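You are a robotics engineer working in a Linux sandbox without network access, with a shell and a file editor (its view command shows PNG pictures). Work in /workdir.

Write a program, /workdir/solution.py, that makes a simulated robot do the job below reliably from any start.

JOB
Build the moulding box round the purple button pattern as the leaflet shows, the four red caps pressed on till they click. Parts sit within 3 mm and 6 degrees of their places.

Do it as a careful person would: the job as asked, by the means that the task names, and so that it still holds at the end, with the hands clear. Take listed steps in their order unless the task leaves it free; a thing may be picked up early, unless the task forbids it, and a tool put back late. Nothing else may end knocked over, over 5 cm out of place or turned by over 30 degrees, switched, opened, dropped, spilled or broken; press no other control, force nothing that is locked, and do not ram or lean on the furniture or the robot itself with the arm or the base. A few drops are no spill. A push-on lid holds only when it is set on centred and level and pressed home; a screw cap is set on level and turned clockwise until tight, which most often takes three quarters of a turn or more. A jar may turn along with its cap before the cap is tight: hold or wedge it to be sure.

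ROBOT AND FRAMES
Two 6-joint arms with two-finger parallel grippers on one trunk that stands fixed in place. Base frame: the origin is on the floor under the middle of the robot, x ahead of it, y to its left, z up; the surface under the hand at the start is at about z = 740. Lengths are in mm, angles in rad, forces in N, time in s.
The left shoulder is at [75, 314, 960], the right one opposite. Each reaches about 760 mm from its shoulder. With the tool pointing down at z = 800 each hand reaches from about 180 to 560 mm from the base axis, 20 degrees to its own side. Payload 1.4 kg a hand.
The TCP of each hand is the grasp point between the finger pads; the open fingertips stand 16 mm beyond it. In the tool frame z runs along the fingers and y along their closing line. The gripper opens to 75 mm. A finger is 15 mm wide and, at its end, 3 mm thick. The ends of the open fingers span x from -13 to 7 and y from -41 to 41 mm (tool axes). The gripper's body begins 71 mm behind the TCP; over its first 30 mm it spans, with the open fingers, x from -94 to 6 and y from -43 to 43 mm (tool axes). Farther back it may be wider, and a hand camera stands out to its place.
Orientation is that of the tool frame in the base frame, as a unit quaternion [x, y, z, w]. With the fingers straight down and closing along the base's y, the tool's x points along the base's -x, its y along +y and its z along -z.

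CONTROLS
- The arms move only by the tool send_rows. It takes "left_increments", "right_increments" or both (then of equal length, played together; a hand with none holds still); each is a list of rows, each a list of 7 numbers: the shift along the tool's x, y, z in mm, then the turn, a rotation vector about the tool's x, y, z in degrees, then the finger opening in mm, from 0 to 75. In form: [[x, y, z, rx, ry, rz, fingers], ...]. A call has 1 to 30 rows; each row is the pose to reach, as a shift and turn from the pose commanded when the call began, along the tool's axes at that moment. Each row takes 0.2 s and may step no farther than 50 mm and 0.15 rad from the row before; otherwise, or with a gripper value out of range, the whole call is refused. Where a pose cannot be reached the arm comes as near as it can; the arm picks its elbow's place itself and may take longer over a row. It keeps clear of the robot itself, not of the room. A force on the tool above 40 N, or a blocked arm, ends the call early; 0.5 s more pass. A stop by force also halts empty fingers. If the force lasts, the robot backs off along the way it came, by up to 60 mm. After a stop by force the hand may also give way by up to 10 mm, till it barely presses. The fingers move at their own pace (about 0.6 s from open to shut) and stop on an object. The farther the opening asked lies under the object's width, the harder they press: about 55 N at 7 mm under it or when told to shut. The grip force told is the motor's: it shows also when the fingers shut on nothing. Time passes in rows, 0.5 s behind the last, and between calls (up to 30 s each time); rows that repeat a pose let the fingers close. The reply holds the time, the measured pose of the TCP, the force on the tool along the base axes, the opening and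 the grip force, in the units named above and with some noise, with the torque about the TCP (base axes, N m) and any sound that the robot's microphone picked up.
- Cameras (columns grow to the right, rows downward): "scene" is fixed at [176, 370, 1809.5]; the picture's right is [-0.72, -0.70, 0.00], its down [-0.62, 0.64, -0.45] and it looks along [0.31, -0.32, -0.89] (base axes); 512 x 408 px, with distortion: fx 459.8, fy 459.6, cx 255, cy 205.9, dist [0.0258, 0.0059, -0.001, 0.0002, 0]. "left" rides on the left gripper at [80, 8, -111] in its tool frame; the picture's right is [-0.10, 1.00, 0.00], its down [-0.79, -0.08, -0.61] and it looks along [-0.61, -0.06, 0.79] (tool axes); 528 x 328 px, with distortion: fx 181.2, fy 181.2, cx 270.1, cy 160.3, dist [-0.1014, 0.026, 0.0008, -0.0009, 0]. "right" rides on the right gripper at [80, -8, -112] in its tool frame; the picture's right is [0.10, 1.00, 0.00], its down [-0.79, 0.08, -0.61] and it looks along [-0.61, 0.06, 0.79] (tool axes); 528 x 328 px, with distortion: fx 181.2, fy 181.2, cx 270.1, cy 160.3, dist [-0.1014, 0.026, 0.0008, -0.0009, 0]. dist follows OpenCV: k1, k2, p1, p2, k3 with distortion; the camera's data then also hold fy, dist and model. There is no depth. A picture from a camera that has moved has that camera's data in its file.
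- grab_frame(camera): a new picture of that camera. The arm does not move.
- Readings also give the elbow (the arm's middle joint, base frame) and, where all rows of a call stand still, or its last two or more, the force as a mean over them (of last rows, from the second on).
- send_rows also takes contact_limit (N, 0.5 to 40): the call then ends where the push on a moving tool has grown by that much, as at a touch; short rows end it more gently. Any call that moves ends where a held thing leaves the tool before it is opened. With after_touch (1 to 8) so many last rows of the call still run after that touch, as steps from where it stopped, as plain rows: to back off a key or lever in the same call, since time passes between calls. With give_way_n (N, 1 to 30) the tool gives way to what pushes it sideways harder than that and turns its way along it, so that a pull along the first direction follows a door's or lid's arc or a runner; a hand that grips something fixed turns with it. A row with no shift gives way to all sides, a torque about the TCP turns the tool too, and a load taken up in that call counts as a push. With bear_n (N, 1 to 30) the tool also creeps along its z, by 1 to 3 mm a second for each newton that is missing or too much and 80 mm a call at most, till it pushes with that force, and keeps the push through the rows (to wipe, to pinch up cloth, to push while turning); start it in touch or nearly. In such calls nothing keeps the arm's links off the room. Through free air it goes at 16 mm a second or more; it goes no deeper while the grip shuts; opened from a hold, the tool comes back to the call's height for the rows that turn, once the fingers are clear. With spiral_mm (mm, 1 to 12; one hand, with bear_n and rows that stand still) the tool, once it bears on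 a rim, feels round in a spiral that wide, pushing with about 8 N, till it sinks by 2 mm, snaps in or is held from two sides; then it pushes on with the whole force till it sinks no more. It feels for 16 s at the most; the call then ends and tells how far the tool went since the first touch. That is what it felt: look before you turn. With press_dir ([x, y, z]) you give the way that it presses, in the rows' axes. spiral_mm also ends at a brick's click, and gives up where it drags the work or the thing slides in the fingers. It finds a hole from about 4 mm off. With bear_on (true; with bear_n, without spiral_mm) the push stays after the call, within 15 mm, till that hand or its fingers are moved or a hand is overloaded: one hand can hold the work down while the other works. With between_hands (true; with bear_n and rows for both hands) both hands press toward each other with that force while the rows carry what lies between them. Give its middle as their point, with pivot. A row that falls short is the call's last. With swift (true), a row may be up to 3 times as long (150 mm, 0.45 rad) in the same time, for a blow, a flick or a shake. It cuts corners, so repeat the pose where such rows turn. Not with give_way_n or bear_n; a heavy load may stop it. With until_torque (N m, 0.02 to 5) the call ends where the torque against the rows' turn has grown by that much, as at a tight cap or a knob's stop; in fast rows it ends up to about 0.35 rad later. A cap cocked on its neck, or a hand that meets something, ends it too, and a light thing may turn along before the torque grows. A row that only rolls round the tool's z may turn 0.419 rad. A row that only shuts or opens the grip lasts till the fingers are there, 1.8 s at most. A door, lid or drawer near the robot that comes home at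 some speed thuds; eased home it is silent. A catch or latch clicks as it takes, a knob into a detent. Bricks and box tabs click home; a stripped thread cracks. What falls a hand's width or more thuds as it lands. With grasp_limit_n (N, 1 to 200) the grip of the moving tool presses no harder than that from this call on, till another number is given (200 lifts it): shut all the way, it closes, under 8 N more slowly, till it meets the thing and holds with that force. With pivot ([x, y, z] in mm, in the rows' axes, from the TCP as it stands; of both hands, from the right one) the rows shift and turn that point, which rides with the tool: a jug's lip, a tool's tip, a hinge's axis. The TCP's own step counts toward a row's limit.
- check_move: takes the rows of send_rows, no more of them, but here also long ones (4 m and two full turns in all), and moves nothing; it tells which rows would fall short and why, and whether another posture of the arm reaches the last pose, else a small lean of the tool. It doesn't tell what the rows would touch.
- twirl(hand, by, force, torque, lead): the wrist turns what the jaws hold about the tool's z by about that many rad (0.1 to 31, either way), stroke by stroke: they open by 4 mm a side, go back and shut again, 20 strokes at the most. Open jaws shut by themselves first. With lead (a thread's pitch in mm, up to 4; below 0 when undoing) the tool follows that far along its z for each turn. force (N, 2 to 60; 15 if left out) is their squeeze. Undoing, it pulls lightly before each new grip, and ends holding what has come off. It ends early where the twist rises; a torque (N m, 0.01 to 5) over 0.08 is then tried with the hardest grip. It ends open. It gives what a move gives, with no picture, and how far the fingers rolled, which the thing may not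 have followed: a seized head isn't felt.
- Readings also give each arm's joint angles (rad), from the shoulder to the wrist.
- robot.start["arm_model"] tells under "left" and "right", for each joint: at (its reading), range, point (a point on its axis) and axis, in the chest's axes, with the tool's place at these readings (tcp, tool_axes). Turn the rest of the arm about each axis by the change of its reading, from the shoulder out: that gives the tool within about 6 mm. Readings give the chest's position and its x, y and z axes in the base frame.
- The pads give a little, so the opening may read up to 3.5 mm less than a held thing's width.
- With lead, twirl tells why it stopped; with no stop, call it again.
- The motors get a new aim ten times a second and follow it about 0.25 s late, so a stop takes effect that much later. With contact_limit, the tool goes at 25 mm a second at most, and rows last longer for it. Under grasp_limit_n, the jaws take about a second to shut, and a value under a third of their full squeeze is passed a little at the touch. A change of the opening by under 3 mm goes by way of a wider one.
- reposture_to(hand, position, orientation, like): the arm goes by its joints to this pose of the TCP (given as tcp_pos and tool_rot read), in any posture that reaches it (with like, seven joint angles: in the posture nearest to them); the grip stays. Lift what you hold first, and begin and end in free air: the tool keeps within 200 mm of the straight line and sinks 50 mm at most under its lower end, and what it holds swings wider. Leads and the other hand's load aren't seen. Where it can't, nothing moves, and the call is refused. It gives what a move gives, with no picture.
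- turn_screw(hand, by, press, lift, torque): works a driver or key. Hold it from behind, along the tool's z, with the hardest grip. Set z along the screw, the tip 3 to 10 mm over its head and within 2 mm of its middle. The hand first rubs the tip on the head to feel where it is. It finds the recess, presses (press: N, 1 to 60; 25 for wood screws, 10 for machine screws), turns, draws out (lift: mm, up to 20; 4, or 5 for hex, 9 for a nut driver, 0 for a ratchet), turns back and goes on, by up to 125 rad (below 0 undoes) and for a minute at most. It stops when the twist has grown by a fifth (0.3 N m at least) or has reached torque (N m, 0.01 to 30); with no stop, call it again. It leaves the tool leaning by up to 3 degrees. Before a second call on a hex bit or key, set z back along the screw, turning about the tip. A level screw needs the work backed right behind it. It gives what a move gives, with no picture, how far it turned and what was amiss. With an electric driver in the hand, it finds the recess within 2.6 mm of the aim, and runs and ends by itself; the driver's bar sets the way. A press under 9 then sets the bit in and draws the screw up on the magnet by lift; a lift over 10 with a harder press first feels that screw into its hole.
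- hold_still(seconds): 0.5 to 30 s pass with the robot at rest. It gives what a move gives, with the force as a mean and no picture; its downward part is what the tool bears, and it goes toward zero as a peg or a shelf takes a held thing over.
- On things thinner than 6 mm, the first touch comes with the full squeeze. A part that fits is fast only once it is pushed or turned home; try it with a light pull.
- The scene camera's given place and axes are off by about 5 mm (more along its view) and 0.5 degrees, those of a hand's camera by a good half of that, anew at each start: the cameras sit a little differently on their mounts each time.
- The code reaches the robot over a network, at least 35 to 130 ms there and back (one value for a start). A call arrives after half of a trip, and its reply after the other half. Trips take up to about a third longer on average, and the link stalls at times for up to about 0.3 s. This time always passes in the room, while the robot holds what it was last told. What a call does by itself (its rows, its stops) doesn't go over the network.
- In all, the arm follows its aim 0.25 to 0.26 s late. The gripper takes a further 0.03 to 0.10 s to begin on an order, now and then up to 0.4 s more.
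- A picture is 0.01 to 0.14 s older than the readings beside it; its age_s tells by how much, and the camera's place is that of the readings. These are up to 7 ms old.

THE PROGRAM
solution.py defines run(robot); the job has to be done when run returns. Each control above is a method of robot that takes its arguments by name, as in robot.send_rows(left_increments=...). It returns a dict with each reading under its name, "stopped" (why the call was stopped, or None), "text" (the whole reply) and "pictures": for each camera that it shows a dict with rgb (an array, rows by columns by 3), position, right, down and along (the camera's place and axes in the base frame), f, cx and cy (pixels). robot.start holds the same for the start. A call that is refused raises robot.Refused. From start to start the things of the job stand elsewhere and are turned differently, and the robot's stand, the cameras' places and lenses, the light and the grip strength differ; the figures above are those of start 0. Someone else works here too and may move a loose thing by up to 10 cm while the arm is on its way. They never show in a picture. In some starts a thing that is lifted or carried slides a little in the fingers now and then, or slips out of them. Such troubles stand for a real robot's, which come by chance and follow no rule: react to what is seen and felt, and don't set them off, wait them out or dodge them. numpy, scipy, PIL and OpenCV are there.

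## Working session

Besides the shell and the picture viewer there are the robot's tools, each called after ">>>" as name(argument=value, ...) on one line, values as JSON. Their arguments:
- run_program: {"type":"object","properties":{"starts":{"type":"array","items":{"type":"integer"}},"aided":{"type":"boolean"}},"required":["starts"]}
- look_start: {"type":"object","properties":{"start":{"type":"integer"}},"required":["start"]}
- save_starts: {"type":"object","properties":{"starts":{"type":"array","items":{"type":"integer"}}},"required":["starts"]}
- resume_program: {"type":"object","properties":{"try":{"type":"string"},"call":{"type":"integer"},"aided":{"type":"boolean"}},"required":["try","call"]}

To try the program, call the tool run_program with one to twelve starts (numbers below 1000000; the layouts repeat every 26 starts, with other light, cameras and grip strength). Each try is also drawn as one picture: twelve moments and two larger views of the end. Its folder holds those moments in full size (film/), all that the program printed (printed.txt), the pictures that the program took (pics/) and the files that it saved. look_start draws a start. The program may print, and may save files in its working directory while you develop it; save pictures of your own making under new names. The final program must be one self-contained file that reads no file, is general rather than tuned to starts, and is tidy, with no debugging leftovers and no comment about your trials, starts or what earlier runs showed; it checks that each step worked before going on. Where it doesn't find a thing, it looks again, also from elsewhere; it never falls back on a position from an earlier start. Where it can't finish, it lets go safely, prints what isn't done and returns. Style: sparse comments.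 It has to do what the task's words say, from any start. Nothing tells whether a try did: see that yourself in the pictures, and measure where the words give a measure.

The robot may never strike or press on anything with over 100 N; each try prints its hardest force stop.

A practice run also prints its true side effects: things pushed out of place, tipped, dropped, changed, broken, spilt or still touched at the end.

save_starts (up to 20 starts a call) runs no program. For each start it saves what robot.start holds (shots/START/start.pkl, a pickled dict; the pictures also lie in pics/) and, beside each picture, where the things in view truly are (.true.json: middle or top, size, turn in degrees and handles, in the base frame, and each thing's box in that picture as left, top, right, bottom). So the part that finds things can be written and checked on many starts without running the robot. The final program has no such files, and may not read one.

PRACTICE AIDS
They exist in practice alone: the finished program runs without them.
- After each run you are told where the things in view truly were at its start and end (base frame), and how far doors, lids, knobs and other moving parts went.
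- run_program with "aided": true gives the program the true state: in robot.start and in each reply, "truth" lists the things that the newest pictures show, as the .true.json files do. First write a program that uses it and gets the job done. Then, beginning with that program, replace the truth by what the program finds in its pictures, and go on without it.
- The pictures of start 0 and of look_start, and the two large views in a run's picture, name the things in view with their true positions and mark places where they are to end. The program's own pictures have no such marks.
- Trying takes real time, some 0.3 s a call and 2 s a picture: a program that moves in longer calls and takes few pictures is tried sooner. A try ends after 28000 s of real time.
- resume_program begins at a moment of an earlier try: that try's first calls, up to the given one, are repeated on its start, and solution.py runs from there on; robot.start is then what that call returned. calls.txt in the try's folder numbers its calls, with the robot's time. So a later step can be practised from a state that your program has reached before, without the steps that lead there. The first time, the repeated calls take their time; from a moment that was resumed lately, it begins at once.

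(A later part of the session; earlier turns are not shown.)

>>> run_program(starts=[2,10,11,20,3,5,9,13,14,16,17,21], aided=true)

```text
start 2: the program ran to its end; ended at 225 s after 97 calls; force stops 1, the hardest at 40 N; side effects: none; picture: runs/015_start2/film.png
truly, at the start (base frame, mm): purple button pattern middle [334.0, -63.0, 758.0], turned 109.0 degrees; green locating cone middle [338.0, 158.0, 759.0], turned -73.0 degrees; notched mould wall middle [545.0, 275.0, 773.0], turned -90.0 degrees; short mould wall middle [425.0, 275.0, 773.0], turned -90.0 degrees; green locating cone middle [355.0, -166.0, 759.0], turned -38.0 degrees; notched mould wall middle [605.0, 275.0, 773.0], turned -90.0 degrees; short mould wall middle [485.0, 275.0, 773.0], turned -90.0 degrees; grey sprue bridge middle [574.0, -288.0, 757.0], turned 178.0 degrees; yellow sprue pin middle [392.0, -320.0, 784.0], turned 158.0 degrees; red post cap middle [486.0, -216.0, 756.0], turned -106.0 degrees; red post cap middle [330.0, -331.0, 756.0], turned 177.0 degrees; red post cap middle [380.0, -243.0, 756.0], turned -60.0 degrees; red post cap middle [465.0, -395.0, 747.0], turned 9.0 degrees; slotted mould base middle [515.0, 30.0, 786.0], turned -90.0 degrees; mould work board middle [580.0, 30.0, 757.0], turned -90.0 degrees
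truly, at the end (base frame, mm): purple button pattern middle [334.0, -63.0, 758.0], turned 109.0 degrees; green locating cone middle [524.0, 77.0, 779.0], turned 163.0 degrees; notched mould wall middle [545.0, 275.0, 773.0], turned -90.0 degrees; short mould wall middle [425.0, 275.0, 773.0], turned -90.0 degrees; green locating cone middle [355.0, -166.0, 759.0], turned -38.0 degrees; notched mould wall middle [605.0, 275.0, 773.0], turned -90.0 degrees; short mould wall middle [485.0, 275.0, 773.0], turned -90.0 degrees; grey sprue bridge middle [574.0, -289.0, 757.0], turned 178.0 degrees; yellow sprue pin middle [392.0, -320.0, 784.0], turned 158.0 degrees; red post cap middle [486.0, -216.0, 756.0], turned -106.0 degrees; red post cap middle [330.0, -331.0, 756.0], turned 177.0 degrees; red post cap middle [380.0, -243.0, 756.0], turned -60.0 degrees; red post cap middle [465.0, -395.0, 747.0], turned 9.0 degrees; slotted mould base middle [516.0, 30.0, 786.0], turned -90.0 degrees; mould work board middle [580.0, 30.0, 757.0], turned -90.0 degrees; mould leaflet middle [744.0, 30.0, 882.0], turned -90.0 degrees
cpu 32 calls 97

start 10: the program ran to its end; ended at 234 s after 103 calls; force stops 1, the hardest at 40 N; side effects: none; picture: runs/015_start10/film.png
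truly, at the start (base frame, mm): purple button pattern middle [336.0, 285.0, 758.0], turned -177.0 degrees; green locating cone middle [399.0, 84.0, 759.0], turned -99.0 degrees; notched mould wall middle [545.0, 375.0, 773.0], turned -90.0 degrees; short mould wall middle [425.0, 375.0, 773.0], turned -90.0 degrees; green locating cone middle [324.0, 207.0, 759.0], turned -88.0 degrees; notched mould wall middle [605.0, 375.0, 773.0], turned -90.0 degrees; short mould wall middle [485.0, 375.0, 773.0], turned -90.0 degrees; grey sprue bridge middle [629.0, -212.0, 759.0], turned 106.0 degrees; yellow sprue pin middle [362.0, -45.0, 784.0], turned -145.0 degrees; red post cap middle [306.0, 162.0, 752.0], turned -151.0 degrees; red post cap middle [308.0, 69.0, 753.0], turned -85.0 degrees; red post cap middle [498.0, -6.0, 756.0], turned -13.0 degrees; red post cap middle [466.0, -104.0, 756.0], turned -156.0 degrees; slotted mould base middle [515.0, 130.0, 786.0], turned -90.0 degrees
truly, at the end (base frame, mm): purple button pattern middle [336.0, 285.0, 758.0], turned -177.0 degrees; green locating cone middle [547.0, 181.0, 779.0], turned -28.0 degrees; notched mould wall middle [545.0, 375.0, 773.0], turned -90.0 degrees; short mould wall middle [425.0, 375.0, 773.0], turned -90.0 degrees; green locating cone middle [324.0, 207.0, 759.0], turned -88.0 degrees; notched mould wall middle [605.0, 375.0, 773.0], turned -90.0 degrees; short mould wall middle [485.0, 375.0, 773.0], turned -90.0 degrees; grey sprue bridge middle [629.0, -212.0, 759.0], turned 106.0 degrees; yellow sprue pin middle [362.0, -45.0, 784.0], turned -145.0 degrees; red post cap middle [306.0, 162.0, 752.0], turned -152.0 degrees; red post cap middle [308.0, 69.0, 753.0], turned -85.0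 degrees; red post cap middle [498.0, -6.0, 756.0], turned -13.0 degrees; red post cap middle [466.0, -104.0, 756.0], turned -156.0 degrees; slotted mould base middle [516.0, 130.0, 786.0], turned -90.0 degrees; mould work board middle [580.0, 130.0, 757.0], turned -90.0 degrees; mould leaflet middle [744.0, 130.0, 882.0], turned -90.0 degrees
cpu 32 calls 103

start 11: the program ran to its end; ended at 322 s after 295 calls; force stops 0; side effects: none; picture: runs/015_start11/film.png
truly, at the start (base frame, mm): purple button pattern middle [315.0, -20.0, 758.0], turned -90.0 degrees; green locating cone middle [253.0, -147.0, 750.0], turned -173.0 degrees; notched mould wall middle [495.0, 225.0, 773.0], turned -90.0 degrees; short mould wall middle [375.0, 225.0, 773.0], turned -90.0 degrees; green locating cone middle [456.0, -215.0, 759.0], turned -134.0 degrees; notched mould wall middle [555.0, 225.0, 773.0], turned -90.0 degrees; short mould wall middle [435.0, 225.0, 773.0], turned -90.0 degrees; grey sprue bridge middle [498.0, -339.0, 757.0], turned 6.0 degrees; yellow sprue pin middle [344.0, -384.0, 784.0], turned -14.0 degrees; red post cap middle [563.0, -188.0, 756.0], turned -64.0 degrees; red post cap middle [390.0, -369.0, 756.0], turned -171.0 degrees; red post cap middle [298.0, -158.0, 756.0], turned -75.0 degrees; red post cap middle [569.0, -329.0, 756.0], turned 80.0 degrees; slotted mould base middle [465.0, -20.0, 786.0], turned -90.0 degrees; mould work board middle [530.0, -20.0, 757.0], turned -90.0 degrees; mould leaflet middle [694.0, -20.0, 882.0], turned -90.0 degrees
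truly, at the end (base frame, mm): purple button pattern middle [315.0, -20.0, 758.0], turned -90.0 degrees; green locating cone middle [253.0, -147.0, 750.0], turned -173.0 degrees; notched mould wall middle [495.0, 225.0, 773.0], turned -90.0 degrees; green locating cone middle [456.0, -215.0, 759.0], turned -134.0 degrees; notched mould wall middle [555.0, 225.0, 773.0], turned -90.0 degrees; grey sprue bridge middle [498.0, -339.0, 757.0], turned 6.0 degrees; yellow sprue pin middle [344.0, -384.0, 784.0], turned -14.0 degrees; red post cap middle [563.0, -188.0, 756.0], turned -64.0 degrees; red post cap middle [390.0, -369.0, 756.0], turned -171.0 degrees; red post cap middle [298.0, -158.0, 756.0], turned -75.0 degrees; red post cap middle [569.0, -329.0, 756.0], turned 80.0 degrees; slotted mould base middle [465.0, -20.0, 786.0], turned -90.0 degrees; mould work board middle [530.0, -20.0, 757.0], turned -90.0 degrees
Traceback (most recent call last):
  File "solution.py", line 1887, in run
    try: f(TAP)
         ~^^^^^
  File "solution.py", line 1933, in run
    goal = tool @ arm.in_hand; kind = arm.held.kind
           ^^^^
UnboundLocalError: cannot access local variable 'tool' where it is not associated with a value

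cpu 74 calls 295

start 20: the program ran to its end; ended at 504 s after 310 calls; force stops 0; side effects: none; picture: runs/015_start20/film.png
truly, at the start (base frame, mm): purple button pattern middle [346.0, 66.0, 758.0], turned -63.0 degrees; green locating cone middle [361.0, 295.0, 759.0], turned 103.0 degrees; notched mould wall middle [545.0, 225.0, 773.0], turned -90.0 degrees; short mould wall middle [425.0, 225.0, 773.0], turned -90.0 degrees; green locating cone middle [618.0, -252.0, 759.0], turned 124.0 degrees; notched mould wall middle [605.0, 225.0, 773.0], turned -90.0 degrees; short mould wall middle [485.0, 225.0, 773.0], turned -90.0 degrees; grey sprue bridge middle [633.0, -331.0, 759.0], turned 117.0 degrees; yellow sprue pin middle [466.0, -387.0, 784.0], turned 1.0 degrees; red post cap middle [591.0, -184.0, 756.0], turned 129.0 degrees; red post cap middle [305.0, -158.0, 752.0], turned -56.0 degrees; red post cap middle [306.0, -240.0, 752.0], turned 59.0 degrees; red post cap middle [434.0, -153.0, 756.0], turned 10.0 degrees
truly, at the end (base frame, mm): purple button pattern middle [346.0, 66.0, 758.0], turned -63.0 degrees; green locating cone middle [361.0, 295.0, 759.0], turned 103.0 degrees; notched mould wall middle [545.0, 225.0, 773.0], turned -90.0 degrees; short mould wall middle [425.0, 225.0, 773.0], turned -90.0 degrees; green locating cone middle [618.0, -252.0, 759.0], turned 124.0 degrees; notched mould wall middle [605.0, 225.0, 773.0], turned -90.0 degrees; short mould wall middle [485.0, 225.0, 773.0], turned -90.0 degrees; grey sprue bridge middle [633.0, -331.0, 759.0], turned 117.0 degrees; yellow sprue pin middle [466.0, -387.0, 784.0], turned 1.0 degrees; red post cap middle [464.0, 49.0,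 824.0], turned 153.0 degrees; red post cap middle [568.0, 49.0, 824.0], turned 90.0 degrees; red post cap middle [464.0, -87.0, 824.0], turned -10.0 degrees; red post cap middle [568.0, -87.0, 824.0], turned -72.0 degrees; slotted mould base middle [516.0, -19.0, 786.0], turned -90.0 degrees; mould work board middle [580.0, -20.0, 757.0], turned -90.0 degrees; mould leaflet middle [744.0, -20.0, 882.0], turned -90.0 degrees
cpu 74 calls 310

start 3: the program ran to its end; ended at 468 s after 211 calls; force stops 0; side effects: none; picture: runs/015_start3/film.png
truly, at the start (base frame, mm): purple button pattern middle [328.0, -49.0, 758.0], turned -3.0 degrees; green locating cone middle [381.0, 55.0, 759.0], turned 152.0 degrees; notched mould wall middle [545.0, 175.0, 773.0], turned -90.0 degrees; short mould wall middle [425.0, 175.0, 773.0], turned -90.0 degrees; green locating cone middle [606.0, -194.0, 759.0], turned 150.0 degrees; notched mould wall middle [605.0, 175.0, 773.0], turned -90.0 degrees; short mould wall middle [485.0, 175.0, 773.0], turned -90.0 degrees; grey sprue bridge middle [383.0, -427.0, 759.0], turned -114.0 degrees; yellow sprue pin middle [556.0, -327.0, 784.0], turned 97.0 degrees; red post cap middle [472.0, -216.0, 756.0], turned 95.0 degrees; red post cap middle [387.0, -206.0, 756.0], turned -86.0 degrees; red post cap middle [486.0, -285.0, 756.0], turned 104.0 degrees; red post cap middle [621.0, -320.0, 756.0], turned 98.0 degrees; slotted mould base middle [515.0, -70.0, 786.0], turned -90.0 degrees; mould work board middle [580.0, -70.0, 757.0], turned -90.0 degrees
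truly, at the end (base frame, mm): purple button pattern middle [328.0, -49.0, 758.0], turned -3.0 degrees; green locating cone middle [381.0, 55.0, 759.0], turned 152.0 degrees; notched mould wall middle [545.0, 175.0, 773.0], turned -90.0 degrees; short mould wall middle [425.0, 175.0, 773.0], turned -90.0 degrees; green locating cone middle [606.0, -194.0, 759.0], turned 150.0 degrees; notched mould wall middle [605.0, 175.0, 773.0], turned -90.0 degrees; short mould wall middle [485.0, 175.0, 773.0], turned -90.0 degrees; grey sprue bridge middle [383.0, -427.0, 759.0], turned -114.0 degrees; yellow sprue pin middle [556.0, -327.0, 784.0], turned 97.0 degrees; red post cap middle [639.0, 66.0, 763.0], turned 79.0 degrees; red post cap middle [568.0, -137.0, 825.0], turned 73.0 degrees; red post cap middle [463.0, -2.0, 824.0], turned 135.0 degrees; red post cap middle [621.0, -319.0, 756.0], turned 98.0 degrees; mould work board middle [580.0, -70.0, 757.0], turned -90.0 degrees; slotted mould base middle [515.0, -69.0, 786.0], turned -90.0 degrees; mould leaflet middle [744.0, -69.0, 882.0], turned -90.0 degrees
Traceback (most recent call last):
  File "solution.py", line 1887, in run
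    try: f(TAP)
         ~^^^^^
  File "solution.py", line 1928, in run
    arm = job.fetch(route)
  File "solution.py", line 1704, in fetch
    part, kind, bench = route.part, route.kind, self.bench
                        ^^^^^^^^^^
AttributeError: 'NoneType' object has no attribute 'part'

cpu 82 calls 211

start 5: the program ran to its end; ended at 492 s after 243 calls; force stops 1, the hardest at 40 N; side effects: none; picture: runs/015_start5/film.png
truly, at the start (base frame, mm): purple button pattern middle [412.0, 2.0, 758.0], turned -170.0 degrees; green locating cone middle [454.0, 306.0, 759.0], turned 57.0 degrees; notched mould wall middle [595.0, 225.0, 773.0], turned -90.0 degrees; short mould wall middle [475.0, 225.0, 773.0], turned -90.0 degrees; green locating cone middle [456.0, 102.0, 759.0], turned -162.0 degrees; notched mould wall middle [655.0, 225.0, 773.0], turned -90.0 degrees; short mould wall middle [535.0, 225.0, 773.0], turned -90.0 degrees; grey sprue bridge middle [629.0, -287.0, 759.0], turned 143.0 degrees; yellow sprue pin middle [662.0, -184.0, 784.0], turned 65.0 degrees; red post cap middle [557.0, -160.0, 756.0], turned -167.0 degrees; red post cap middle [498.0, -193.0, 756.0], turned 171.0 degrees; red post cap middle [403.0, -95.0, 756.0], turned 48.0 degrees; red post cap middle [388.0, -153.0, 756.0], turned -118.0 degrees
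truly, at the end (base frame, mm): purple button pattern middle [412.0, 2.0, 758.0], turned -170.0 degrees; green locating cone middle [454.0, 306.0, 759.0], turned 57.0 degrees; notched mould wall middle [595.0, 225.0, 773.0], turned -90.0 degrees; short mould wall middle [475.0, 225.0, 773.0], turned -90.0 degrees; green locating cone middle [456.0, 102.0, 759.0], turned -162.0 degrees; notched mould wall middle [655.0, 225.0, 773.0], turned -90.0 degrees; short mould wall middle [535.0, 225.0, 773.0], turned -90.0 degrees; grey sprue bridge middle [629.0, -287.0, 759.0], turned 143.0 degrees; yellow sprue pin middle [662.0, -184.0, 784.0], turned 65.0 degrees; red post cap middle [514.0, 49.0, 824.0], turned -157.0 degrees; red post cap middle [514.0, -87.0, 824.0], turned -163.0 degrees; red post cap middle [682.0, 18.0, 756.0], turned 101.0 degrees; red post cap middle [618.0, -87.0, 824.0], turned -49.0 degrees; slotted mould base middle [566.0, -19.0, 786.0], turned -90.0 degrees; mould work board middle [630.0, -20.0, 757.0], turned -90.0 degrees; mould leaflet middle [794.0, -20.0, 882.0], turned -90.0 degrees
cpu 95 calls 243

start 9: the program ran to its end; ended at 268 s after 104 calls; force stops 0; side effects: none; picture: runs/015_start9/film.png
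truly, at the start (base frame, mm): purple button pattern middle [411.0, -294.0, 758.0], turned 154.0 degrees; green locating cone middle [580.0, 125.0, 759.0], turned 144.0 degrees; notched mould wall middle [595.0, 225.0, 773.0], turned -90.0 degrees; short mould wall middle [475.0, 225.0, 773.0], turned -90.0 degrees; green locating cone middle [462.0, -356.0, 759.0], turned 2.0 degrees; notched mould wall middle [655.0, 225.0, 773.0], turned -90.0 degrees; short mould wall middle [535.0, 225.0, 773.0], turned -90.0 degrees; grey sprue bridge middle [658.0, -357.0, 756.0], turned -175.0 degrees; yellow sprue pin middle [651.0, -191.0, 784.0], turned -64.0 degrees; red post cap middle [570.0, -252.0, 756.0], turned -55.0 degrees; red post cap middle [509.0, -382.0, 756.0], turned 144.0 degrees; red post cap middle [561.0, -201.0, 756.0], turned 161.0 degrees; red post cap middle [575.0, -353.0, 756.0], turned 169.0 degrees
truly, at the end (base frame, mm): purple button pattern middle [566.0, -19.0, 773.0], turned -90.0 degrees; green locating cone middle [580.0, 125.0, 759.0], turned 144.0 degrees; notched mould wall middle [595.0, 225.0, 773.0], turned -90.0 degrees; short mould wall middle [475.0, 225.0, 773.0], turned -90.0 degrees; green locating cone middle [462.0, -356.0, 759.0], turned 2.0 degrees; notched mould wall middle [655.0, 225.0, 773.0], turned -90.0 degrees; short mould wall middle [535.0, 225.0, 773.0], turned -90.0 degrees; grey sprue bridge middle [658.0, -356.0, 756.0], turned -175.0 degrees; yellow sprue pin middle [651.0, -191.0, 784.0], turned -64.0 degrees; red post cap middle [570.0, -252.0, 756.0], turned -55.0 degrees; red post cap middle [509.0, -382.0, 756.0], turned 144.0 degrees; red post cap middle [561.0, -201.0, 756.0], turned 161.0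 degrees; red post cap middle [575.0, -353.0, 756.0], turned 169.0 degrees; slotted mould base middle [566.0, -19.0, 786.0], turned -90.0 degrees; mould work board middle [630.0, -20.0, 757.0], turned -90.0 degrees; mould leaflet middle [794.0, -20.0, 882.0], turned -90.0 degrees
cpu 37 calls 104

start 13: the program ran to its end; ended at 264 s after 108 calls; force stops 0; side effects: none; picture: runs/015_start13/film.png
truly, at the start (base frame, mm): purple button pattern middle [365.0, 57.0, 758.0], turned -73.0 degrees; green locating cone middle [298.0, -78.0, 750.0], turned -178.0 degrees; notched mould wall middle [545.0, 175.0, 773.0], turned -90.0 degrees; short mould wall middle [425.0, 175.0, 773.0], turned -90.0 degrees; green locating cone middle [447.0, -213.0, 759.0], turned -102.0 degrees; notched mould wall middle [605.0, 175.0, 773.0], turned -90.0 degrees; short mould wall middle [485.0, 175.0, 773.0], turned -90.0 degrees; grey sprue bridge middle [621.0, -392.0, 759.0], turned 150.0 degrees; yellow sprue pin middle [537.0, -231.0, 784.0], turned -46.0 degrees; red post cap middle [319.0, -174.0, 756.0], turned -62.0 degrees; red post cap middle [477.0, -343.0, 756.0], turned -55.0 degrees; red post cap middle [481.0, -287.0, 756.0], turned 59.0 degrees; red post cap middle [364.0, -435.0, 756.0], turned 82.0 degrees
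truly, at the end (base frame, mm): purple button pattern middle [514.0, -72.0, 775.0], turned 91.0 degrees; green locating cone middle [298.0, -78.0, 750.0], turned -178.0 degrees; notched mould wall middle [545.0, 175.0, 773.0], turned -90.0 degrees; short mould wall middle [425.0, 175.0, 773.0], turned -90.0 degrees; green locating cone middle [447.0, -213.0, 759.0], turned -102.0 degrees; notched mould wall middle [605.0, 175.0, 773.0], turned -90.0 degrees; short mould wall middle [485.0, 175.0, 773.0], turned -90.0 degrees; grey sprue bridge middle [621.0, -392.0, 759.0], turned 150.0 degrees; yellow sprue pin middle [537.0, -231.0, 784.0], turned -47.0 degrees; red post cap middle [319.0, -174.0, 756.0], turned -62.0 degrees; red post cap middle [477.0, -343.0, 756.0], turned -56.0 degrees; red post cap middle [481.0, -287.0, 756.0], turned 59.0 degrees; red post cap middle [364.0, -435.0, 756.0], turned 82.0 degrees; slotted mould base middle [514.0, -70.0, 786.0], turned -90.0 degrees; mould work board middle [580.0, -70.0, 757.0], turned -90.0 degrees; mould leaflet middle [744.0, -70.0, 882.0], turned -90.0 degrees
cpu 31 calls 108

start 14: the program ran to its end; ended at 219 s after 98 calls; force stops 0; side effects: mould short1 is still touched; picture: runs/015_start14/film.png
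truly, at the start (base frame, mm): purple button pattern middle [345.0, 46.0, 758.0], turned -148.0 degrees; green locating cone middle [406.0, 246.0, 759.0], turned -97.0 degrees; notched mould wall middle [545.0, 175.0, 773.0], turned -90.0 degrees; short mould wall middle [425.0, 175.0, 773.0], turned -90.0 degrees; green locating cone middle [400.0, -208.0, 759.0], turned -65.0 degrees; notched mould wall middle [605.0, 175.0, 773.0], turned -90.0 degrees; short mould wall middle [485.0, 175.0, 773.0], turned -90.0 degrees; grey sprue bridge middle [605.0, -387.0, 757.0], turned 178.0 degrees; yellow sprue pin middle [329.0, -390.0, 784.0], turned -58.0 degrees; red post cap middle [310.0, -152.0, 754.0], turned 153.0 degrees; red post cap middle [322.0, -308.0, 756.0], turned -13.0 degrees; red post cap middle [399.0, -247.0, 756.0], turned 95.0 degrees; red post cap middle [399.0, -446.0, 753.0], turned -138.0 degrees; slotted mould base middle [515.0, -70.0, 786.0], turned -90.0 degrees; mould work board middle [580.0, -70.0, 757.0], turned -90.0 degrees; mould leaflet middle [744.0, -70.0, 882.0], turned -90.0 degrees
truly, at the end (base frame, mm): purple button pattern middle [345.0, 46.0, 758.0], turned -148.0 degrees; green locating cone middle [406.0, 246.0, 759.0], turned -97.0 degrees; notched mould wall middle [545.0, 175.0, 773.0], turned -90.0 degrees; short mould wall middle [515.0, -138.0, 800.0], turned 180.0 degrees; green locating cone middle [400.0, -208.0, 759.0], turned -65.0 degrees; notched mould wall middle [605.0, 175.0, 773.0], turned -90.0 degrees; short mould wall middle [485.0, 175.0, 773.0], turned -90.0 degrees; grey sprue bridge middle [605.0, -388.0, 757.0], turned 178.0 degrees; yellow sprue pin middle [329.0, -390.0, 784.0],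 turned -58.0 degrees; red post cap middle [309.0, -152.0, 753.0], turned 153.0 degrees; red post cap middle [322.0, -308.0, 756.0], turned -13.0 degrees; red post cap middle [399.0, -247.0, 756.0], turned 95.0 degrees; red post cap middle [399.0, -446.0, 753.0], turned -138.0 degrees; slotted mould base middle [515.0, -70.0, 786.0], turned -90.0 degrees; mould work board middle [580.0, -70.0, 757.0], turned -90.0 degrees; mould leaflet middle [744.0, -70.0, 882.0], turned -90.0 degrees
cpu 30 calls 98

start 16: the program ran to its end; ended at 249 s after 108 calls; force stops 0; side effects: none; picture: runs/015_start16/film.png
truly, at the start (base frame, mm): purple button pattern middle [385.0, 44.0, 758.0], turned -80.0 degrees; green locating cone middle [402.0, 338.0, 759.0], turned -7.0 degrees; notched mould wall middle [595.0, 325.0, 773.0], turned -90.0 degrees; short mould wall middle [475.0, 325.0, 773.0], turned -90.0 degrees; green locating cone middle [368.0, 285.0, 759.0], turned -82.0 degrees; notched mould wall middle [655.0, 325.0, 773.0], turned -90.0 degrees; short mould wall middle [535.0, 325.0, 773.0], turned -90.0 degrees; grey sprue bridge middle [647.0, -180.0, 759.0], turned 75.0 degrees; yellow sprue pin middle [436.0, -279.0, 784.0], turned -159.0 degrees; red post cap middle [439.0, -211.0, 756.0], turned 9.0 degrees; red post cap middle [609.0, -324.0, 747.0], turned 107.0 degrees; red post cap middle [545.0, -131.0, 756.0], turned -11.0 degrees; red post cap middle [444.0, 134.0, 756.0], turned 22.0 degrees; slotted mould base middle [565.0, 80.0, 786.0], turned -90.0 degrees; mould work board middle [630.0, 80.0, 757.0], turned -90.0 degrees
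truly, at the end (base frame, mm): purple button pattern middle [385.0, 44.0, 758.0], turned -80.0 degrees; notched mould wall middle [595.0, 325.0, 773.0], turned -90.0 degrees; short mould wall middle [566.0, 11.0, 820.0], turned -180.0 degrees; green locating cone middle [368.0, 285.0, 759.0], turned -82.0 degrees; notched mould wall middle [655.0, 325.0, 773.0], turned -90.0 degrees; short mould wall middle [535.0, 325.0, 773.0], turned -90.0 degrees; grey sprue bridge middle [647.0, -180.0, 759.0], turned 75.0 degrees; yellow sprue pin middle [436.0, -279.0, 784.0], turned -159.0 degrees; red post cap middle [439.0, -211.0, 756.0], turned 9.0 degrees; red post cap middle [609.0, -324.0, 747.0], turned 107.0 degrees; red post cap middle [545.0, -131.0, 756.0], turned -11.0 degrees; red post cap middle [444.0, 134.0, 756.0], turned 22.0 degrees; slotted mould base middle [565.0, 79.0, 786.0], turned -90.0 degrees; mould work board middle [630.0, 80.0, 757.0], turned -90.0 degrees; mould leaflet middle [794.0, 80.0, 882.0], turned -90.0 degrees
cpu 31 calls 108

start 17: the program ran to its end; ended at 208 s after 105 calls; force stops 0; side effects: none; picture: runs/015_start17/film.png
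truly, at the start (base frame, mm): purple button pattern middle [412.0, 265.0, 758.0], turned -83.0 degrees; green locating cone middle [621.0, 205.0, 759.0], turned 150.0 degrees; notched mould wall middle [595.0, 325.0, 773.0], turned -90.0 degrees; short mould wall middle [475.0, 325.0, 773.0], turned -90.0 degrees; green locating cone middle [423.0, 97.0, 759.0], turned -60.0 degrees; notched mould wall middle [655.0, 325.0, 773.0], turned -90.0 degrees; short mould wall middle [535.0, 325.0, 773.0], turned -90.0 degrees; grey sprue bridge middle [522.0, -174.0, 759.0], turned 91.0 degrees; yellow sprue pin middle [373.0, -41.0, 784.0], turned -113.0 degrees; red post cap middle [407.0, -160.0, 756.0], turned -105.0 degrees; red post cap middle [574.0, -286.0, 756.0], turned -58.0 degrees; red post cap middle [607.0, -57.0, 756.0], turned -177.0 degrees; red post cap middle [645.0, -163.0, 756.0], turned -114.0 degrees; slotted mould base middle [565.0, 80.0, 786.0], turned -90.0 degrees; mould work board middle [630.0, 80.0, 757.0], turned -90.0 degrees
truly, at the end (base frame, mm): purple button pattern middle [412.0, 265.0, 758.0], turned -83.0 degrees; green locating cone middle [621.0, 205.0, 759.0], turned 150.0 degrees; notched mould wall middle [617.0, 81.0, 793.0], turned -90.0 degrees; short mould wall middle [475.0, 325.0, 773.0], turned -90.0 degrees; green locating cone middle [423.0, 97.0, 759.0], turned -60.0 degrees; notched mould wall middle [655.0, 325.0, 773.0], turned -90.0 degrees; short mould wall middle [535.0, 325.0, 773.0], turned -90.0 degrees; grey sprue bridge middle [522.0, -174.0, 759.0], turned 91.0 degrees; yellow sprue pin middle [373.0, -41.0, 784.0], turned -113.0 degrees; red post cap middle [407.0, -160.0, 756.0], turned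 -105.0 degrees; red post cap middle [574.0, -286.0, 756.0], turned -58.0 degrees; red post cap middle [607.0, -57.0, 756.0], turned -177.0 degrees; red post cap middle [645.0, -163.0, 756.0], turned -114.0 degrees; slotted mould base middle [564.0, 81.0, 786.0], turned -90.0 degrees; mould work board middle [630.0, 80.0, 757.0], turned -90.0 degrees; mould leaflet middle [794.0, 80.0, 882.0], turned -90.0 degrees
cpu 29 calls 105

start 21: the program ran to its end; ended at 216 s after 105 calls; force stops 0; side effects: none; picture: runs/015_start21/film.png
truly, at the start (base frame, mm): purple button pattern middle [412.0, -203.0, 758.0], turned -78.0 degrees; green locating cone middle [383.0, 247.0, 759.0], turned -118.0 degrees; notched mould wall middle [595.0, 325.0, 773.0], turned -90.0 degrees; short mould wall middle [475.0, 325.0, 773.0], turned -90.0 degrees; green locating cone middle [565.0, 223.0, 759.0], turned -101.0 degrees; notched mould wall middle [655.0, 325.0, 773.0], turned -90.0 degrees; short mould wall middle [535.0, 325.0, 773.0], turned -90.0 degrees; grey sprue bridge middle [526.0, -284.0, 755.0], turned -173.0 degrees; yellow sprue pin middle [449.0, -280.0, 784.0], turned -69.0 degrees; red post cap middle [648.0, -192.0, 756.0], turned 147.0 degrees; red post cap middle [590.0, -299.0, 752.0], turned 21.0 degrees; red post cap middle [356.0, 173.0, 752.0], turned 71.0 degrees; red post cap middle [537.0, -132.0, 756.0], turned -76.0 degrees
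truly, at the end (base frame, mm): purple button pattern middle [412.0, -203.0, 758.0], turned -78.0 degrees; green locating cone middle [383.0, 247.0, 759.0], turned -118.0 degrees; notched mould wall middle [634.0, 74.0, 793.0], turned -91.0 degrees; short mould wall middle [475.0, 325.0, 773.0], turned -90.0 degrees; green locating cone middle [565.0, 223.0, 759.0], turned -101.0 degrees; notched mould wall middle [655.0, 325.0, 773.0], turned -90.0 degrees; short mould wall middle [535.0, 325.0, 773.0], turned -90.0 degrees; grey sprue bridge middle [526.0, -284.0, 755.0], turned -173.0 degrees; yellow sprue pin middle [449.0, -280.0, 784.0], turned -69.0 degrees; red post cap middle [648.0, -192.0, 756.0], turned 147.0 degrees; red post cap middle [590.0, -300.0, 752.0], turned 20.0 degrees; red post cap middle [356.0, 173.0, 752.0], turned 70.0 degrees; red post cap middle [537.0, -132.0, 756.0], turned -76.0 degrees; mould work board middle [630.0, 80.0, 757.0], turned -90.0 degrees; slotted mould base middle [565.0, 80.0, 786.0], turned -90.0 degrees; mould leaflet middle [794.0, 80.0, 882.0], turned -90.0 degrees
cpu 29 calls 105
```

```bash
cd /workdir; for s in 2 10 20 3 5; do echo "--- $s"; grep -E "GOAL|BEFORE|SPIRAL|AFTER|TEXT|CHECK" runs/015_start$s/trace.txt | sed 's/the commanded pose is now the measured one/CMD=MEAS/' | cut -c1-260 | head -34; done
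```

```text
--- 2
[34 78s] GOAL cone [-0. 54. 20.] lean 6.80 q [ 0.56  1.02  1.08  1.01  1.64 -1.69]
[42 94s] BEFORE [-0.11  1.5   0.  ] [ 0.01  1.88  2.55  0.82 -0.81 -0.12]
[43 114s] TEXT the left tool went since the first touch: [3.0, 1.4, -2.3]
[43 114s] SPIRAL 6 4 took 19.30 read [ 9.78  1.49 -4.97  0.2  -5.84 -0.17] [1.7, -2.0, 10.7]
[44 114s] AFTER [10.74 -0.84 -1.73  0.44 -6.55 -0.44]
[51 121s] BEFORE [-0.75  2.39  0.  ] [ 0.08  1.95  4.08  0.09 -0.39  0.16]
[52 141s] TEXT the left tool went since the first touch: [0.5, 0.1, 0.4]
[52 141s] SPIRAL 10 4 took 19.60 read [ 3.88 -1.96 -3.39 -0.06 -9.86  0.54] [1.5, 1.7, 10.8]
[53 141s] AFTER [  7.76  -0.4    0.7   -0.06 -10.67   0.9 ]
[59 147s] BEFORE [ 0.39 -0.92  0.  ] [ 0.56 -1.3   4.76  0.1  -0.53 -0.08]
[60 151s] TEXT the left tool went since the first touch: [-0.4, 0.3, -6.1] | stopped in row 3 (left hand): it sank and bears again, or is held from two sides; CMD=MEAS
[60 151s] SPIRAL 6 3 took 4.30 read [ 0.05 -0.8  -6.69  0.35 -0.41 -0.07] [-0.2, -0.2, 2.0]
[61 151s] AFTER [ 0.32 -0.64 -7.52  0.85 -0.9  -0.08]
[69 158s] BEFORE [1.68 1.09 0.  ] [ 2.5   0.65  4.02  0.02 -0.09  0.5 ]
[70 174s] TEXT the left tool went since the first touch: [9.6, -0.2, -7.0] | stopped in row 3 (left hand): it sank and bears again, or is held from two sides; CMD=MEAS
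[70 174s] SPIRAL 10 5 took 16.00 read [16.01 -1.34 -7.22 -0.08 -3.64  0.52] [-0.7, 0.7, 2.2]
[71 174s] AFTER [17.29 -1.89 -7.83  0.63 -4.42  0.59]
[80 183s] BEFORE [-1.21 -0.88  0.  ] [-1.59 -1.36  4.41 -0.49  0.53  0.53]
[81 202s] TEXT the left tool went since the first touch: [0.5, 0.6, 0.2]
[81 202s] SPIRAL 3 4 took 19.40 read [ 3.55 -5.2  -3.65 -2.2  -4.57  0.39] [-0.6, 1.4, 6.4]
[82 202s] AFTER [ 6.61 -4.97 -0.67 -2.15 -5.21  0.49]
[91 212s] BEFORE [-0.41 -2.97  0.  ] [ 0.26 -3.5   2.29  0.09 -0.32  0.19]
[92 220s] TEXT the left tool went since the first touch: [1.9, -1.6, -3.4] | stopped in row 3 (left hand): the force on the tool passed its limit at 40 N (the readings are from after the stop); CMD=MEAS
[92 220s] SPIRAL 8 6 took 7.60 read [ 7.29 -6.47 -5.77  0.49 -3.26 -0.21] [-0.5, -0.3, 2.0]
[93 220s] AFTER [ 8.02 -7.96 -4.54  0.5  -3.61 -0.33]
[97 224s] CHECK 0.08 61 [ 0.29  0.05 -0.9  -0.1   0.56  0.06]
--- 10
[36 80s] GOAL cone [ 0. 54. 20.] lean 2.00 q [0.15 0.87 1.33 0.91 1.54 1.72]
[43 89s] BEFORE [ 1.44 -0.41  0.  ] [ 1.6  -0.73  3.78 -0.32 -0.14  0.4 ]
[44 101s] TEXT the left tool went since the first touch: [2.6, -1.5, -5.6] | stopped in row 3 (left hand): it sank and bears again, or is held from two sides; CMD=MEAS
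[44 101s] SPIRAL 6 4 took 12.20 read [ 9.9  -5.58 -4.51 -1.71 -1.92  0.24] [0.2, 0.5, 0.3]
[45 101s] AFTER [10.47 -3.68 -4.92 -2.27 -1.92  0.45]
[54 109s] BEFORE [0.66 2.41 0.  ] [ 1.73  2.04  3.93 -0.6   0.16 -0.45]
[55 128s] TEXT the left tool went since the first touch: [0.2, -0.4, 0.1]
[55 128s] SPIRAL 10 4 took 19.20 read [ 7.29 -0.83 -2.46 -2.75 -3.6  -0.38] [-2.0, 1.7, 10.0]
[56 128s] AFTER [ 8.88 -0.6   0.65 -4.65 -3.85 -0.24]
[64 135s] BEFORE [ 0.47 -0.88  0.  ] [ 0.65 -0.46  3.27 -0.27 -0.19  0.84]
[65 154s] TEXT the left tool went since the first touch: [0.1, -0.1, 0.1]
[65 154s] SPIRAL 6 3 took 19.20 read [ 7.55 -1.51 -2.63 -2.61 -3.48 -0.43] [-11.7, 0.5, 8.8]
[66 154s] AFTER [ 8.39 -3.2   0.78 -4.66 -3.84 -0.58]
[74 162s] BEFORE [1.18 1.61 0.  ] [ 2.23  1.05  3.25  0.11 -0.3   0.49]
[75 174s] TEXT the left tool went since the first touch: [3.7, -1.6, -5.7] | stopped in row 3 (left hand): the force on the tool passed its limit at 40 N (the readings are from after the stop); CMD=MEAS
[75 174s] SPIRAL 10 5 took 12.50 read [13.61 -4.2  -2.85 -1.5  -2.13  0.23] [-0.3, 0.0, 1.2]
[76 174s] AFTER [12.01 -2.06 -4.68 -1.49 -1.81  0.38]
[83 180s] BEFORE [-1.5  -0.12  0.  ] [-1.48  0.67  3.55 -0.16  0.28 -0.02]
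[84 199s] TEXT the left tool went since the first touch: [0.2, -0.3, 0.2]
[84 199s] SPIRAL 3 4 took 19.00 read [ 6.03 -2.79 -1.15 -2.08 -4.79  0.42] [3.1, 1.4, 7.9]
[85 199s] AFTER [ 8.08 -2.12  1.11 -4.08 -5.28  0.67]
[94 207s] BEFORE [1.97 2.26 0.  ] [ 1.89  2.32  3.79  0.78 -0.18  0.25]
[95 226s] TEXT the left tool went since the first touch: [-0.2, -0.5, 0.3]
[95 226s] SPIRAL 8 6 took 19.20 read [ 7.36  1.35 -1.43 -1.82 -5.64  0.97] [4.2, -1.0, 11.0]
[96 226s] AFTER [ 7.81 -0.47  1.16 -4.74 -5.99  0.82]
[103 234s] CHECK 0.09 58 [ 0.42  0.45  1.94 -0.86  0.75  0.06]
--- 20
[36 84s] GOAL cap [52. 68. 68.] lean 31.27 q [0.48 0.94 1.06 0.61 1.72 0.31]
[47 104s] BEFORE [-0.28  1.47  0.  ] [-1.68  2.04  2.93  0.26  1.21  0.13]
[48 109s] TEXT the left tool went since the first touch: [-0.3, 0.0, -1.1] | heard: snap | stopped in row 3 (left hand): it sank and bears again, or is held from two sides; CMD=MEAS
[48 109s] SPIRAL 6 4 took 4.70 read [ 0.08  0.79 -6.54 -0.32  0.3   0.12] [-2.2, 0.8, 1.1]
[49 109s] AFTER [-0.69 -0.09 -5.91 -0.29  0.57  0.05]
[53 113s] CHECK 1.00 90 [-0.15  0.01  0.38 -0.06 -0.05 -0.45]
[140 247s] GOAL cap [ 52. -68.  68.] lean 28.60 q [ 0.37  0.85  1.22  0.59  1.47 -0.13]
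[151 265s] BEFORE [-1.45  0.36  0.  ] [ 6.34 -5.45  8.03 -0.71 -0.28  4.03]
[152 285s] TEXT the right tool went since the first touch: [0.5, -0.3, -1.2]
[152 285s] SPIRAL 6 4 took 20.70 read [ 19.84  -0.07  -6.09   4.16 -13.33   4.52] [7.1, 2.6, 8.4]
[153 285s] AFTER [ 21.26   0.35  -4.32   3.87 -12.76   4.65]
[164 298s] BEFORE [1.8  1.73 0.  ] [ 3.76  1.73  3.32 -0.16 -0.75 -3.83]
[165 302s] TEXT the right tool went since the first touch: [0.6, 0.2, -1.0] | heard: snap | stopped in row 3 (right hand): it sank and bears again, or is held from two sides; CMD=MEAS
[165 302s] SPIRAL 10 4 took 4.10 read [ 1.28  0.59 -6.94 -0.08 -0.85 -3.9 ] [0.5, -1.3, 2.1]
[166 302s] AFTER [ 0.24 -0.08 -6.61 -0.17 -0.85 -4.15]
[170 306s] CHECK 0.92 83 [-0.03 -0.29 -0.08 -0.23 -0.23 -0.25]
[190 336s] GOAL cap [-52.  68.  68.] lean 23.96 q [ 0.7   0.89  1.13  0.71  1.54 -0.  ]
[198 346s] BEFORE [-1.49 -0.21  0.  ] [-1.01  0.45  3.4   0.07 -0.43 -0.43]
[199 353s] TEXT the right tool went since the first touch: [-0.1, -0.6, -1.0] | heard: snap | stopped in row 3 (right hand): it sank and bears again, or is held from two sides; CMD=MEAS
[199 353s] SPIRAL 6 4 took 6.40 read [-0.34  0.65 -5.97  1.04 -1.58 -0.49] [-0.5, -0.6, 1.0]
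[200 353s] AFTER [-0.1  -0.08 -6.29  0.4  -1.12 -0.53]
[204 357s] CHECK 1.00 86 [-0.22 -0.22  0.56  0.09  0.17  0.44]
[277 430s] GOAL cap [-52. -68.  68.] lean 2.61 q [0.37 0.78 1.33 1.04 1.51 1.74]
[287 446s] BEFORE [-1.26  0.81  0.  ] [-3.05  3.56  4.39 -0.39 -0.19 -0.35]
[288 464s] TEXT the right tool went since the first touch: [0.2, -0.2, 0.2]
[288 464s] SPIRAL 6 4 took 18.80 read [ 0.19  2.28 -0.55  4.58 -3.57  0.04] [3.1, 1.2, 8.7]
[289 464s] AFTER [-0.04  3.45  0.59  4.5  -3.68  0.08]
[296 471s] BEFORE [2.25 1.09 0.  ] [ 3.18  1.43  5.05  0.07 -0.19  0.17]
[297 490s] TEXT the right tool went since the first touch: [-0.1, -0.4, 0.3]
[297 490s] SPIRAL 10 4 took 18.70 read [ 4.07  1.24 -0.68  5.73 -3.93  0.18] [1.7, 0.4, 10.6]
[298 490s] AFTER [ 3.68  2.75  0.81  5.75 -4.06  0.34]
[304 496s] BEFORE [0.81 0.58 0.  ] [ 0.52  0.2   2.54 -0.09  0.32  0.04]
[305 500s] TEXT the right tool went since the first touch: [-0.1, -0.4, -1.1] | heard: snap | stopped in row 3 (right hand): it sank and bears again, or is held from two sides; CMD=MEAS
[305 500s] SPIRAL 6 3 took 4.40 read [-0.33 -0.2  -5.86 -0.05  0.34  0.04] [-0.4, 0.5, 0.9]
--- 3
[34 83s] GOAL cap [52. 68. 68.] lean 35.92 q [ 0.55  0.92  1.13  0.42  1.61 -0.04]
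[43 97s] BEFORE [1.29 0.77 0.  ] [ 1.69  0.2   2.92 -0.12 -0.16 -1.16]
[44 106s] TEXT the right tool went since the first touch: [2.7, 2.6, -6.6] | stopped in row 3 (right hand): it sank and bears again, or is held from two sides; CMD=MEAS
[44 106s] SPIRAL 6 4 took 8.90 read [14.21  7.74 -7.67  2.91 -5.21 -1.11] [0.2, -0.3, 1.8]
[45 106s] AFTER [14.46  9.14 -5.05  3.05 -5.09 -1.04]
[53 113s] BEFORE [0.21 2.49 0.  ] [ 0.62  3.56  4.25  0.16 -0.13  0.03]
[54 119s] TEXT the right tool went since the first touch: [4.0, 2.3, -6.7] | stopped in row 3 (right hand): it sank and bears again, or is held from two sides; CMD=MEAS
[54 119s] SPIRAL 10 4 took 6.60 read [14.08 11.38 -5.63  2.69 -4.28  0.06] [-0.4, 0.2, 2.9]
[55 119s] AFTER [13.95 11.59 -5.6   2.87 -4.32  0.18]
[65 129s] BEFORE [ 0.31 -0.95  0.  ] [ 1.49 -1.23  4.3  -0.37  0.17 -1.13]
[66 139s] TEXT the right tool went since the first touch: [3.1, 2.4, -6.6] | stopped in row 3 (right hand): it sank and bears again, or is held from two sides; CMD=MEAS
[66 139s] SPIRAL 6 3 took 10.00 read [15.67  7.56 -6.61  3.64 -6.3  -1.07] [0.0, -0.6, 0.7]
[67 139s] AFTER [16.39  8.1  -5.02  3.59 -5.91 -1.  ]
[74 145s] BEFORE [-1.74 -0.98  0.  ] [-2.08 -0.81  3.88  0.09  0.   -0.13]
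[75 156s] TEXT the right tool went since the first touch: [4.0, 3.6, -6.1] | stopped in row 3 (right hand): it sank and bears again, or is held from two sides; CMD=MEAS
[75 156s] SPIRAL 10 5 took 10.20 read [13.63  9.04 -5.99  5.22 -8.13  0.06] [-0.3, 0.6, 2.2]
[76 156s] AFTER [14.82 10.8  -4.56  5.35 -8.16  0.09]
[83 163s] BEFORE [1.25 0.84 0.  ] [ 2.02  0.49  4.83 -0.33  0.27 -0.24]
[84 182s] TEXT the right tool went since the first touch: [-0.6, 0.0, 0.5]
[84 182s] SPIRAL 3 4 took 19.50 read [ 8.75  4.83 -0.73  5.1  -7.95  0.36] [0.7, 2.1, 7.7]
[85 182s] AFTER [10.87  6.39  2.09  5.36 -8.33  0.52]
[93 191s] BEFORE [-2.74  1.23  0.  ] [-2.05  2.19  4.05  0.25  0.17  0.36]
[94 198s] TEXT the right tool went since the first touch: [3.6, 2.2, -6.8] | stopped in row 3 (right hand): it sank and bears again, or is held from two sides; CMD=MEAS
[94 198s] SPIRAL 8 6 took 6.80 read [13.3  11.42 -5.92  2.91 -4.3   0.39] [-1.0, 0.2, 2.0]
[95 198s] AFTER [13.67 11.7  -5.81  3.13 -4.39  0.44]
[99 202s] CHECK 0.12 82 [-2.67  2.87 -3.27  1.47  1.18 -0.6 ]
[113 244s] GOAL cap [ 52. -68.  68.] lean 21.11 q [0.14 0.95 1.1  0.95 1.24 1.81]
[120 261s] BEFORE [-1.49  0.2   0.  ] [-1.95  0.48  2.47 -0.17  0.35 -0.01]
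[121 280s] TEXT the right tool went since the first touch: [0.1, 0.0, -0.3]
[121 280s] SPIRAL 6 4 took 19.10 read [-0.68  4.06 -3.5   6.56 -4.67  1.15] [-1.8, -1.5, 8.8]
[122 280s] AFTER [ 0.55  3.6   1.81  9.91 -5.46  1.1 ]
[131 289s] BEFORE [1.34 2.11 0.  ] [ 0.99  2.74  3.78  0.1  -0.08 -0.19]
[132 308s] TEXT the right tool went since the first touch: [-0.1, -0.9, 0.1]
[132 308s] SPIRAL 10 4 took 19.30 read [ 3.65  6.87 -2.97  7.65 -7.27 -0.16] [-2.0, -3.5, 10.3]
--- 5
[38 87s] GOAL cap [52. 68. 68.] lean 41.82 q [ 0.41  0.96  1.11  0.34  1.52 -0.03]
[46 100s] BEFORE [ 0.5  -1.41  0.  ] [ 0.39 -1.09  3.93 -0.35 -0.34 -1.42]
[47 108s] TEXT the left tool went since the first touch: [3.9, -1.6, -6.4] | stopped in row 3 (left hand): it sank and bears again, or is held from two sides; CMD=MEAS
[47 108s] SPIRAL 6 4 took 8.40 read [14.5  -6.86 -8.21 -3.27 -7.22 -1.39] [0.4, 0.8, 0.9]
[48 108s] AFTER [15.02 -7.62 -4.79 -3.46 -7.41 -1.6 ]
[58 118s] BEFORE [ 0.88 -2.34  0.  ] [ 0.15 -2.31  4.05 -0.26 -0.14 -0.98]
[59 124s] TEXT the left tool went since the first touch: [4.8, -2.1, -7.0] | stopped in row 3 (left hand): it sank and bears again, or is held from two sides; CMD=MEAS
[59 124s] SPIRAL 10 4 took 6.30 read [16.49 -9.25 -6.14 -2.38 -4.97 -0.93] [-1.6, 0.2, 2.7]
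[60 124s] AFTER [15.24 -9.   -5.59 -2.44 -5.01 -0.78]
[69 133s] BEFORE [-1.   -0.09  0.  ] [-0.78 -0.18  5.46  0.16  0.49 -0.11]
[70 155s] TEXT the left tool went since the first touch: [0.3, -0.3, 0.6]
[70 155s] SPIRAL 6 3 took 21.90 read [ 15.95  -7.99  -7.76  -5.42 -12.01  -0.08] [5.6, -1.9, 5.7]
[71 155s] AFTER [ 16.54  -7.84  -4.13  -5.   -11.07   0.28]
[78 161s] BEFORE [-0.44  1.95  0.  ] [-0.52  1.77  5.14  0.06 -0.34  0.69]
[79 169s] TEXT the left tool went since the first touch: [5.8, -2.5, -6.5] | stopped in row 3 (left hand): it sank and bears again, or is held from two sides; CMD=MEAS
[79 169s] SPIRAL 10 5 took 7.80 read [17.72 -5.8  -5.6  -3.08 -7.26  0.76] [-1.6, 0.2, 2.3]
[80 169s] AFTER [15.83 -5.37 -4.93 -2.76 -6.48  0.95]
[89 177s] BEFORE [1.41 0.5  0.  ] [0.62 0.83 5.72 0.4  0.73 0.85]
[90 186s] TEXT the left tool went since the first touch: [5.2, -2.2, -6.5] | stopped in row 3 (left hand): it sank and bears again, or is held from two sides; CMD=MEAS
[90 186s] SPIRAL 3 4 took 8.70 read [15.55 -5.09 -6.31 -2.04 -4.8   0.85] [-0.5, 0.8, 1.5]
[91 186s] AFTER [13.96 -4.68 -6.3   0.74  0.69  0.94]
[98 192s] BEFORE [-2.23  2.01  0.  ] [-1.52  1.59  4.65  0.23  0.34  0.03]
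[99 198s] TEXT the left tool went since the first touch: [8.9, -3.8, -6.3] | stopped in row 3 (left hand): it sank and bears again, or is held from two sides; CMD=MEAS
[99 198s] SPIRAL 8 6 took 6.40 read [19.16 -6.62 -6.37 -2.36 -5.8   0.14] [-0.2, -0.2, 0.6]
[100 198s] AFTER [17.52 -6.47 -5.07 -1.93 -4.82  0.39]
[104 202s] CHECK 0.00 98 [0. 0. 0. 0. 0. 0.]
[122 250s] TEXT stopped in row 2 (right hand): the force on the tool passed its limit at 40 N (the readings are from after the stop); CMD=MEAS
[145 306s] GOAL cap [ 52. -68.  68.] lean 36.10 q [0.43 0.9  1.15 0.39 1.8  0.26]
[156 322s] BEFORE [-1.26  0.82  0.  ] [-3.    1.39  2.22 -1.05 -0.3  -4.6 ]
[157 341s] TEXT the right tool went since the first touch: [0.6, -1.3, 0.3]
[157 341s] SPIRAL 6 4 took 19.00 read [  3.41   5.24  -3.51   4.91 -10.25  -2.79] [-0.2, 1.6, 8.0]
[158 341s] AFTER [  5.51   4.73   2.01   5.02 -10.09  -2.69]
[166 349s] BEFORE [2.4 0.7 0. ] [ 1.69  1.38  4.09  0.14 -0.7   0.13]
[167 356s] TEXT the right tool went since the first touch: [-0.7, -0.4, -5.8] | heard: snap | stopped in row 3 (right hand): it sank and bears again, or is held from two sides; CMD=MEAS
```

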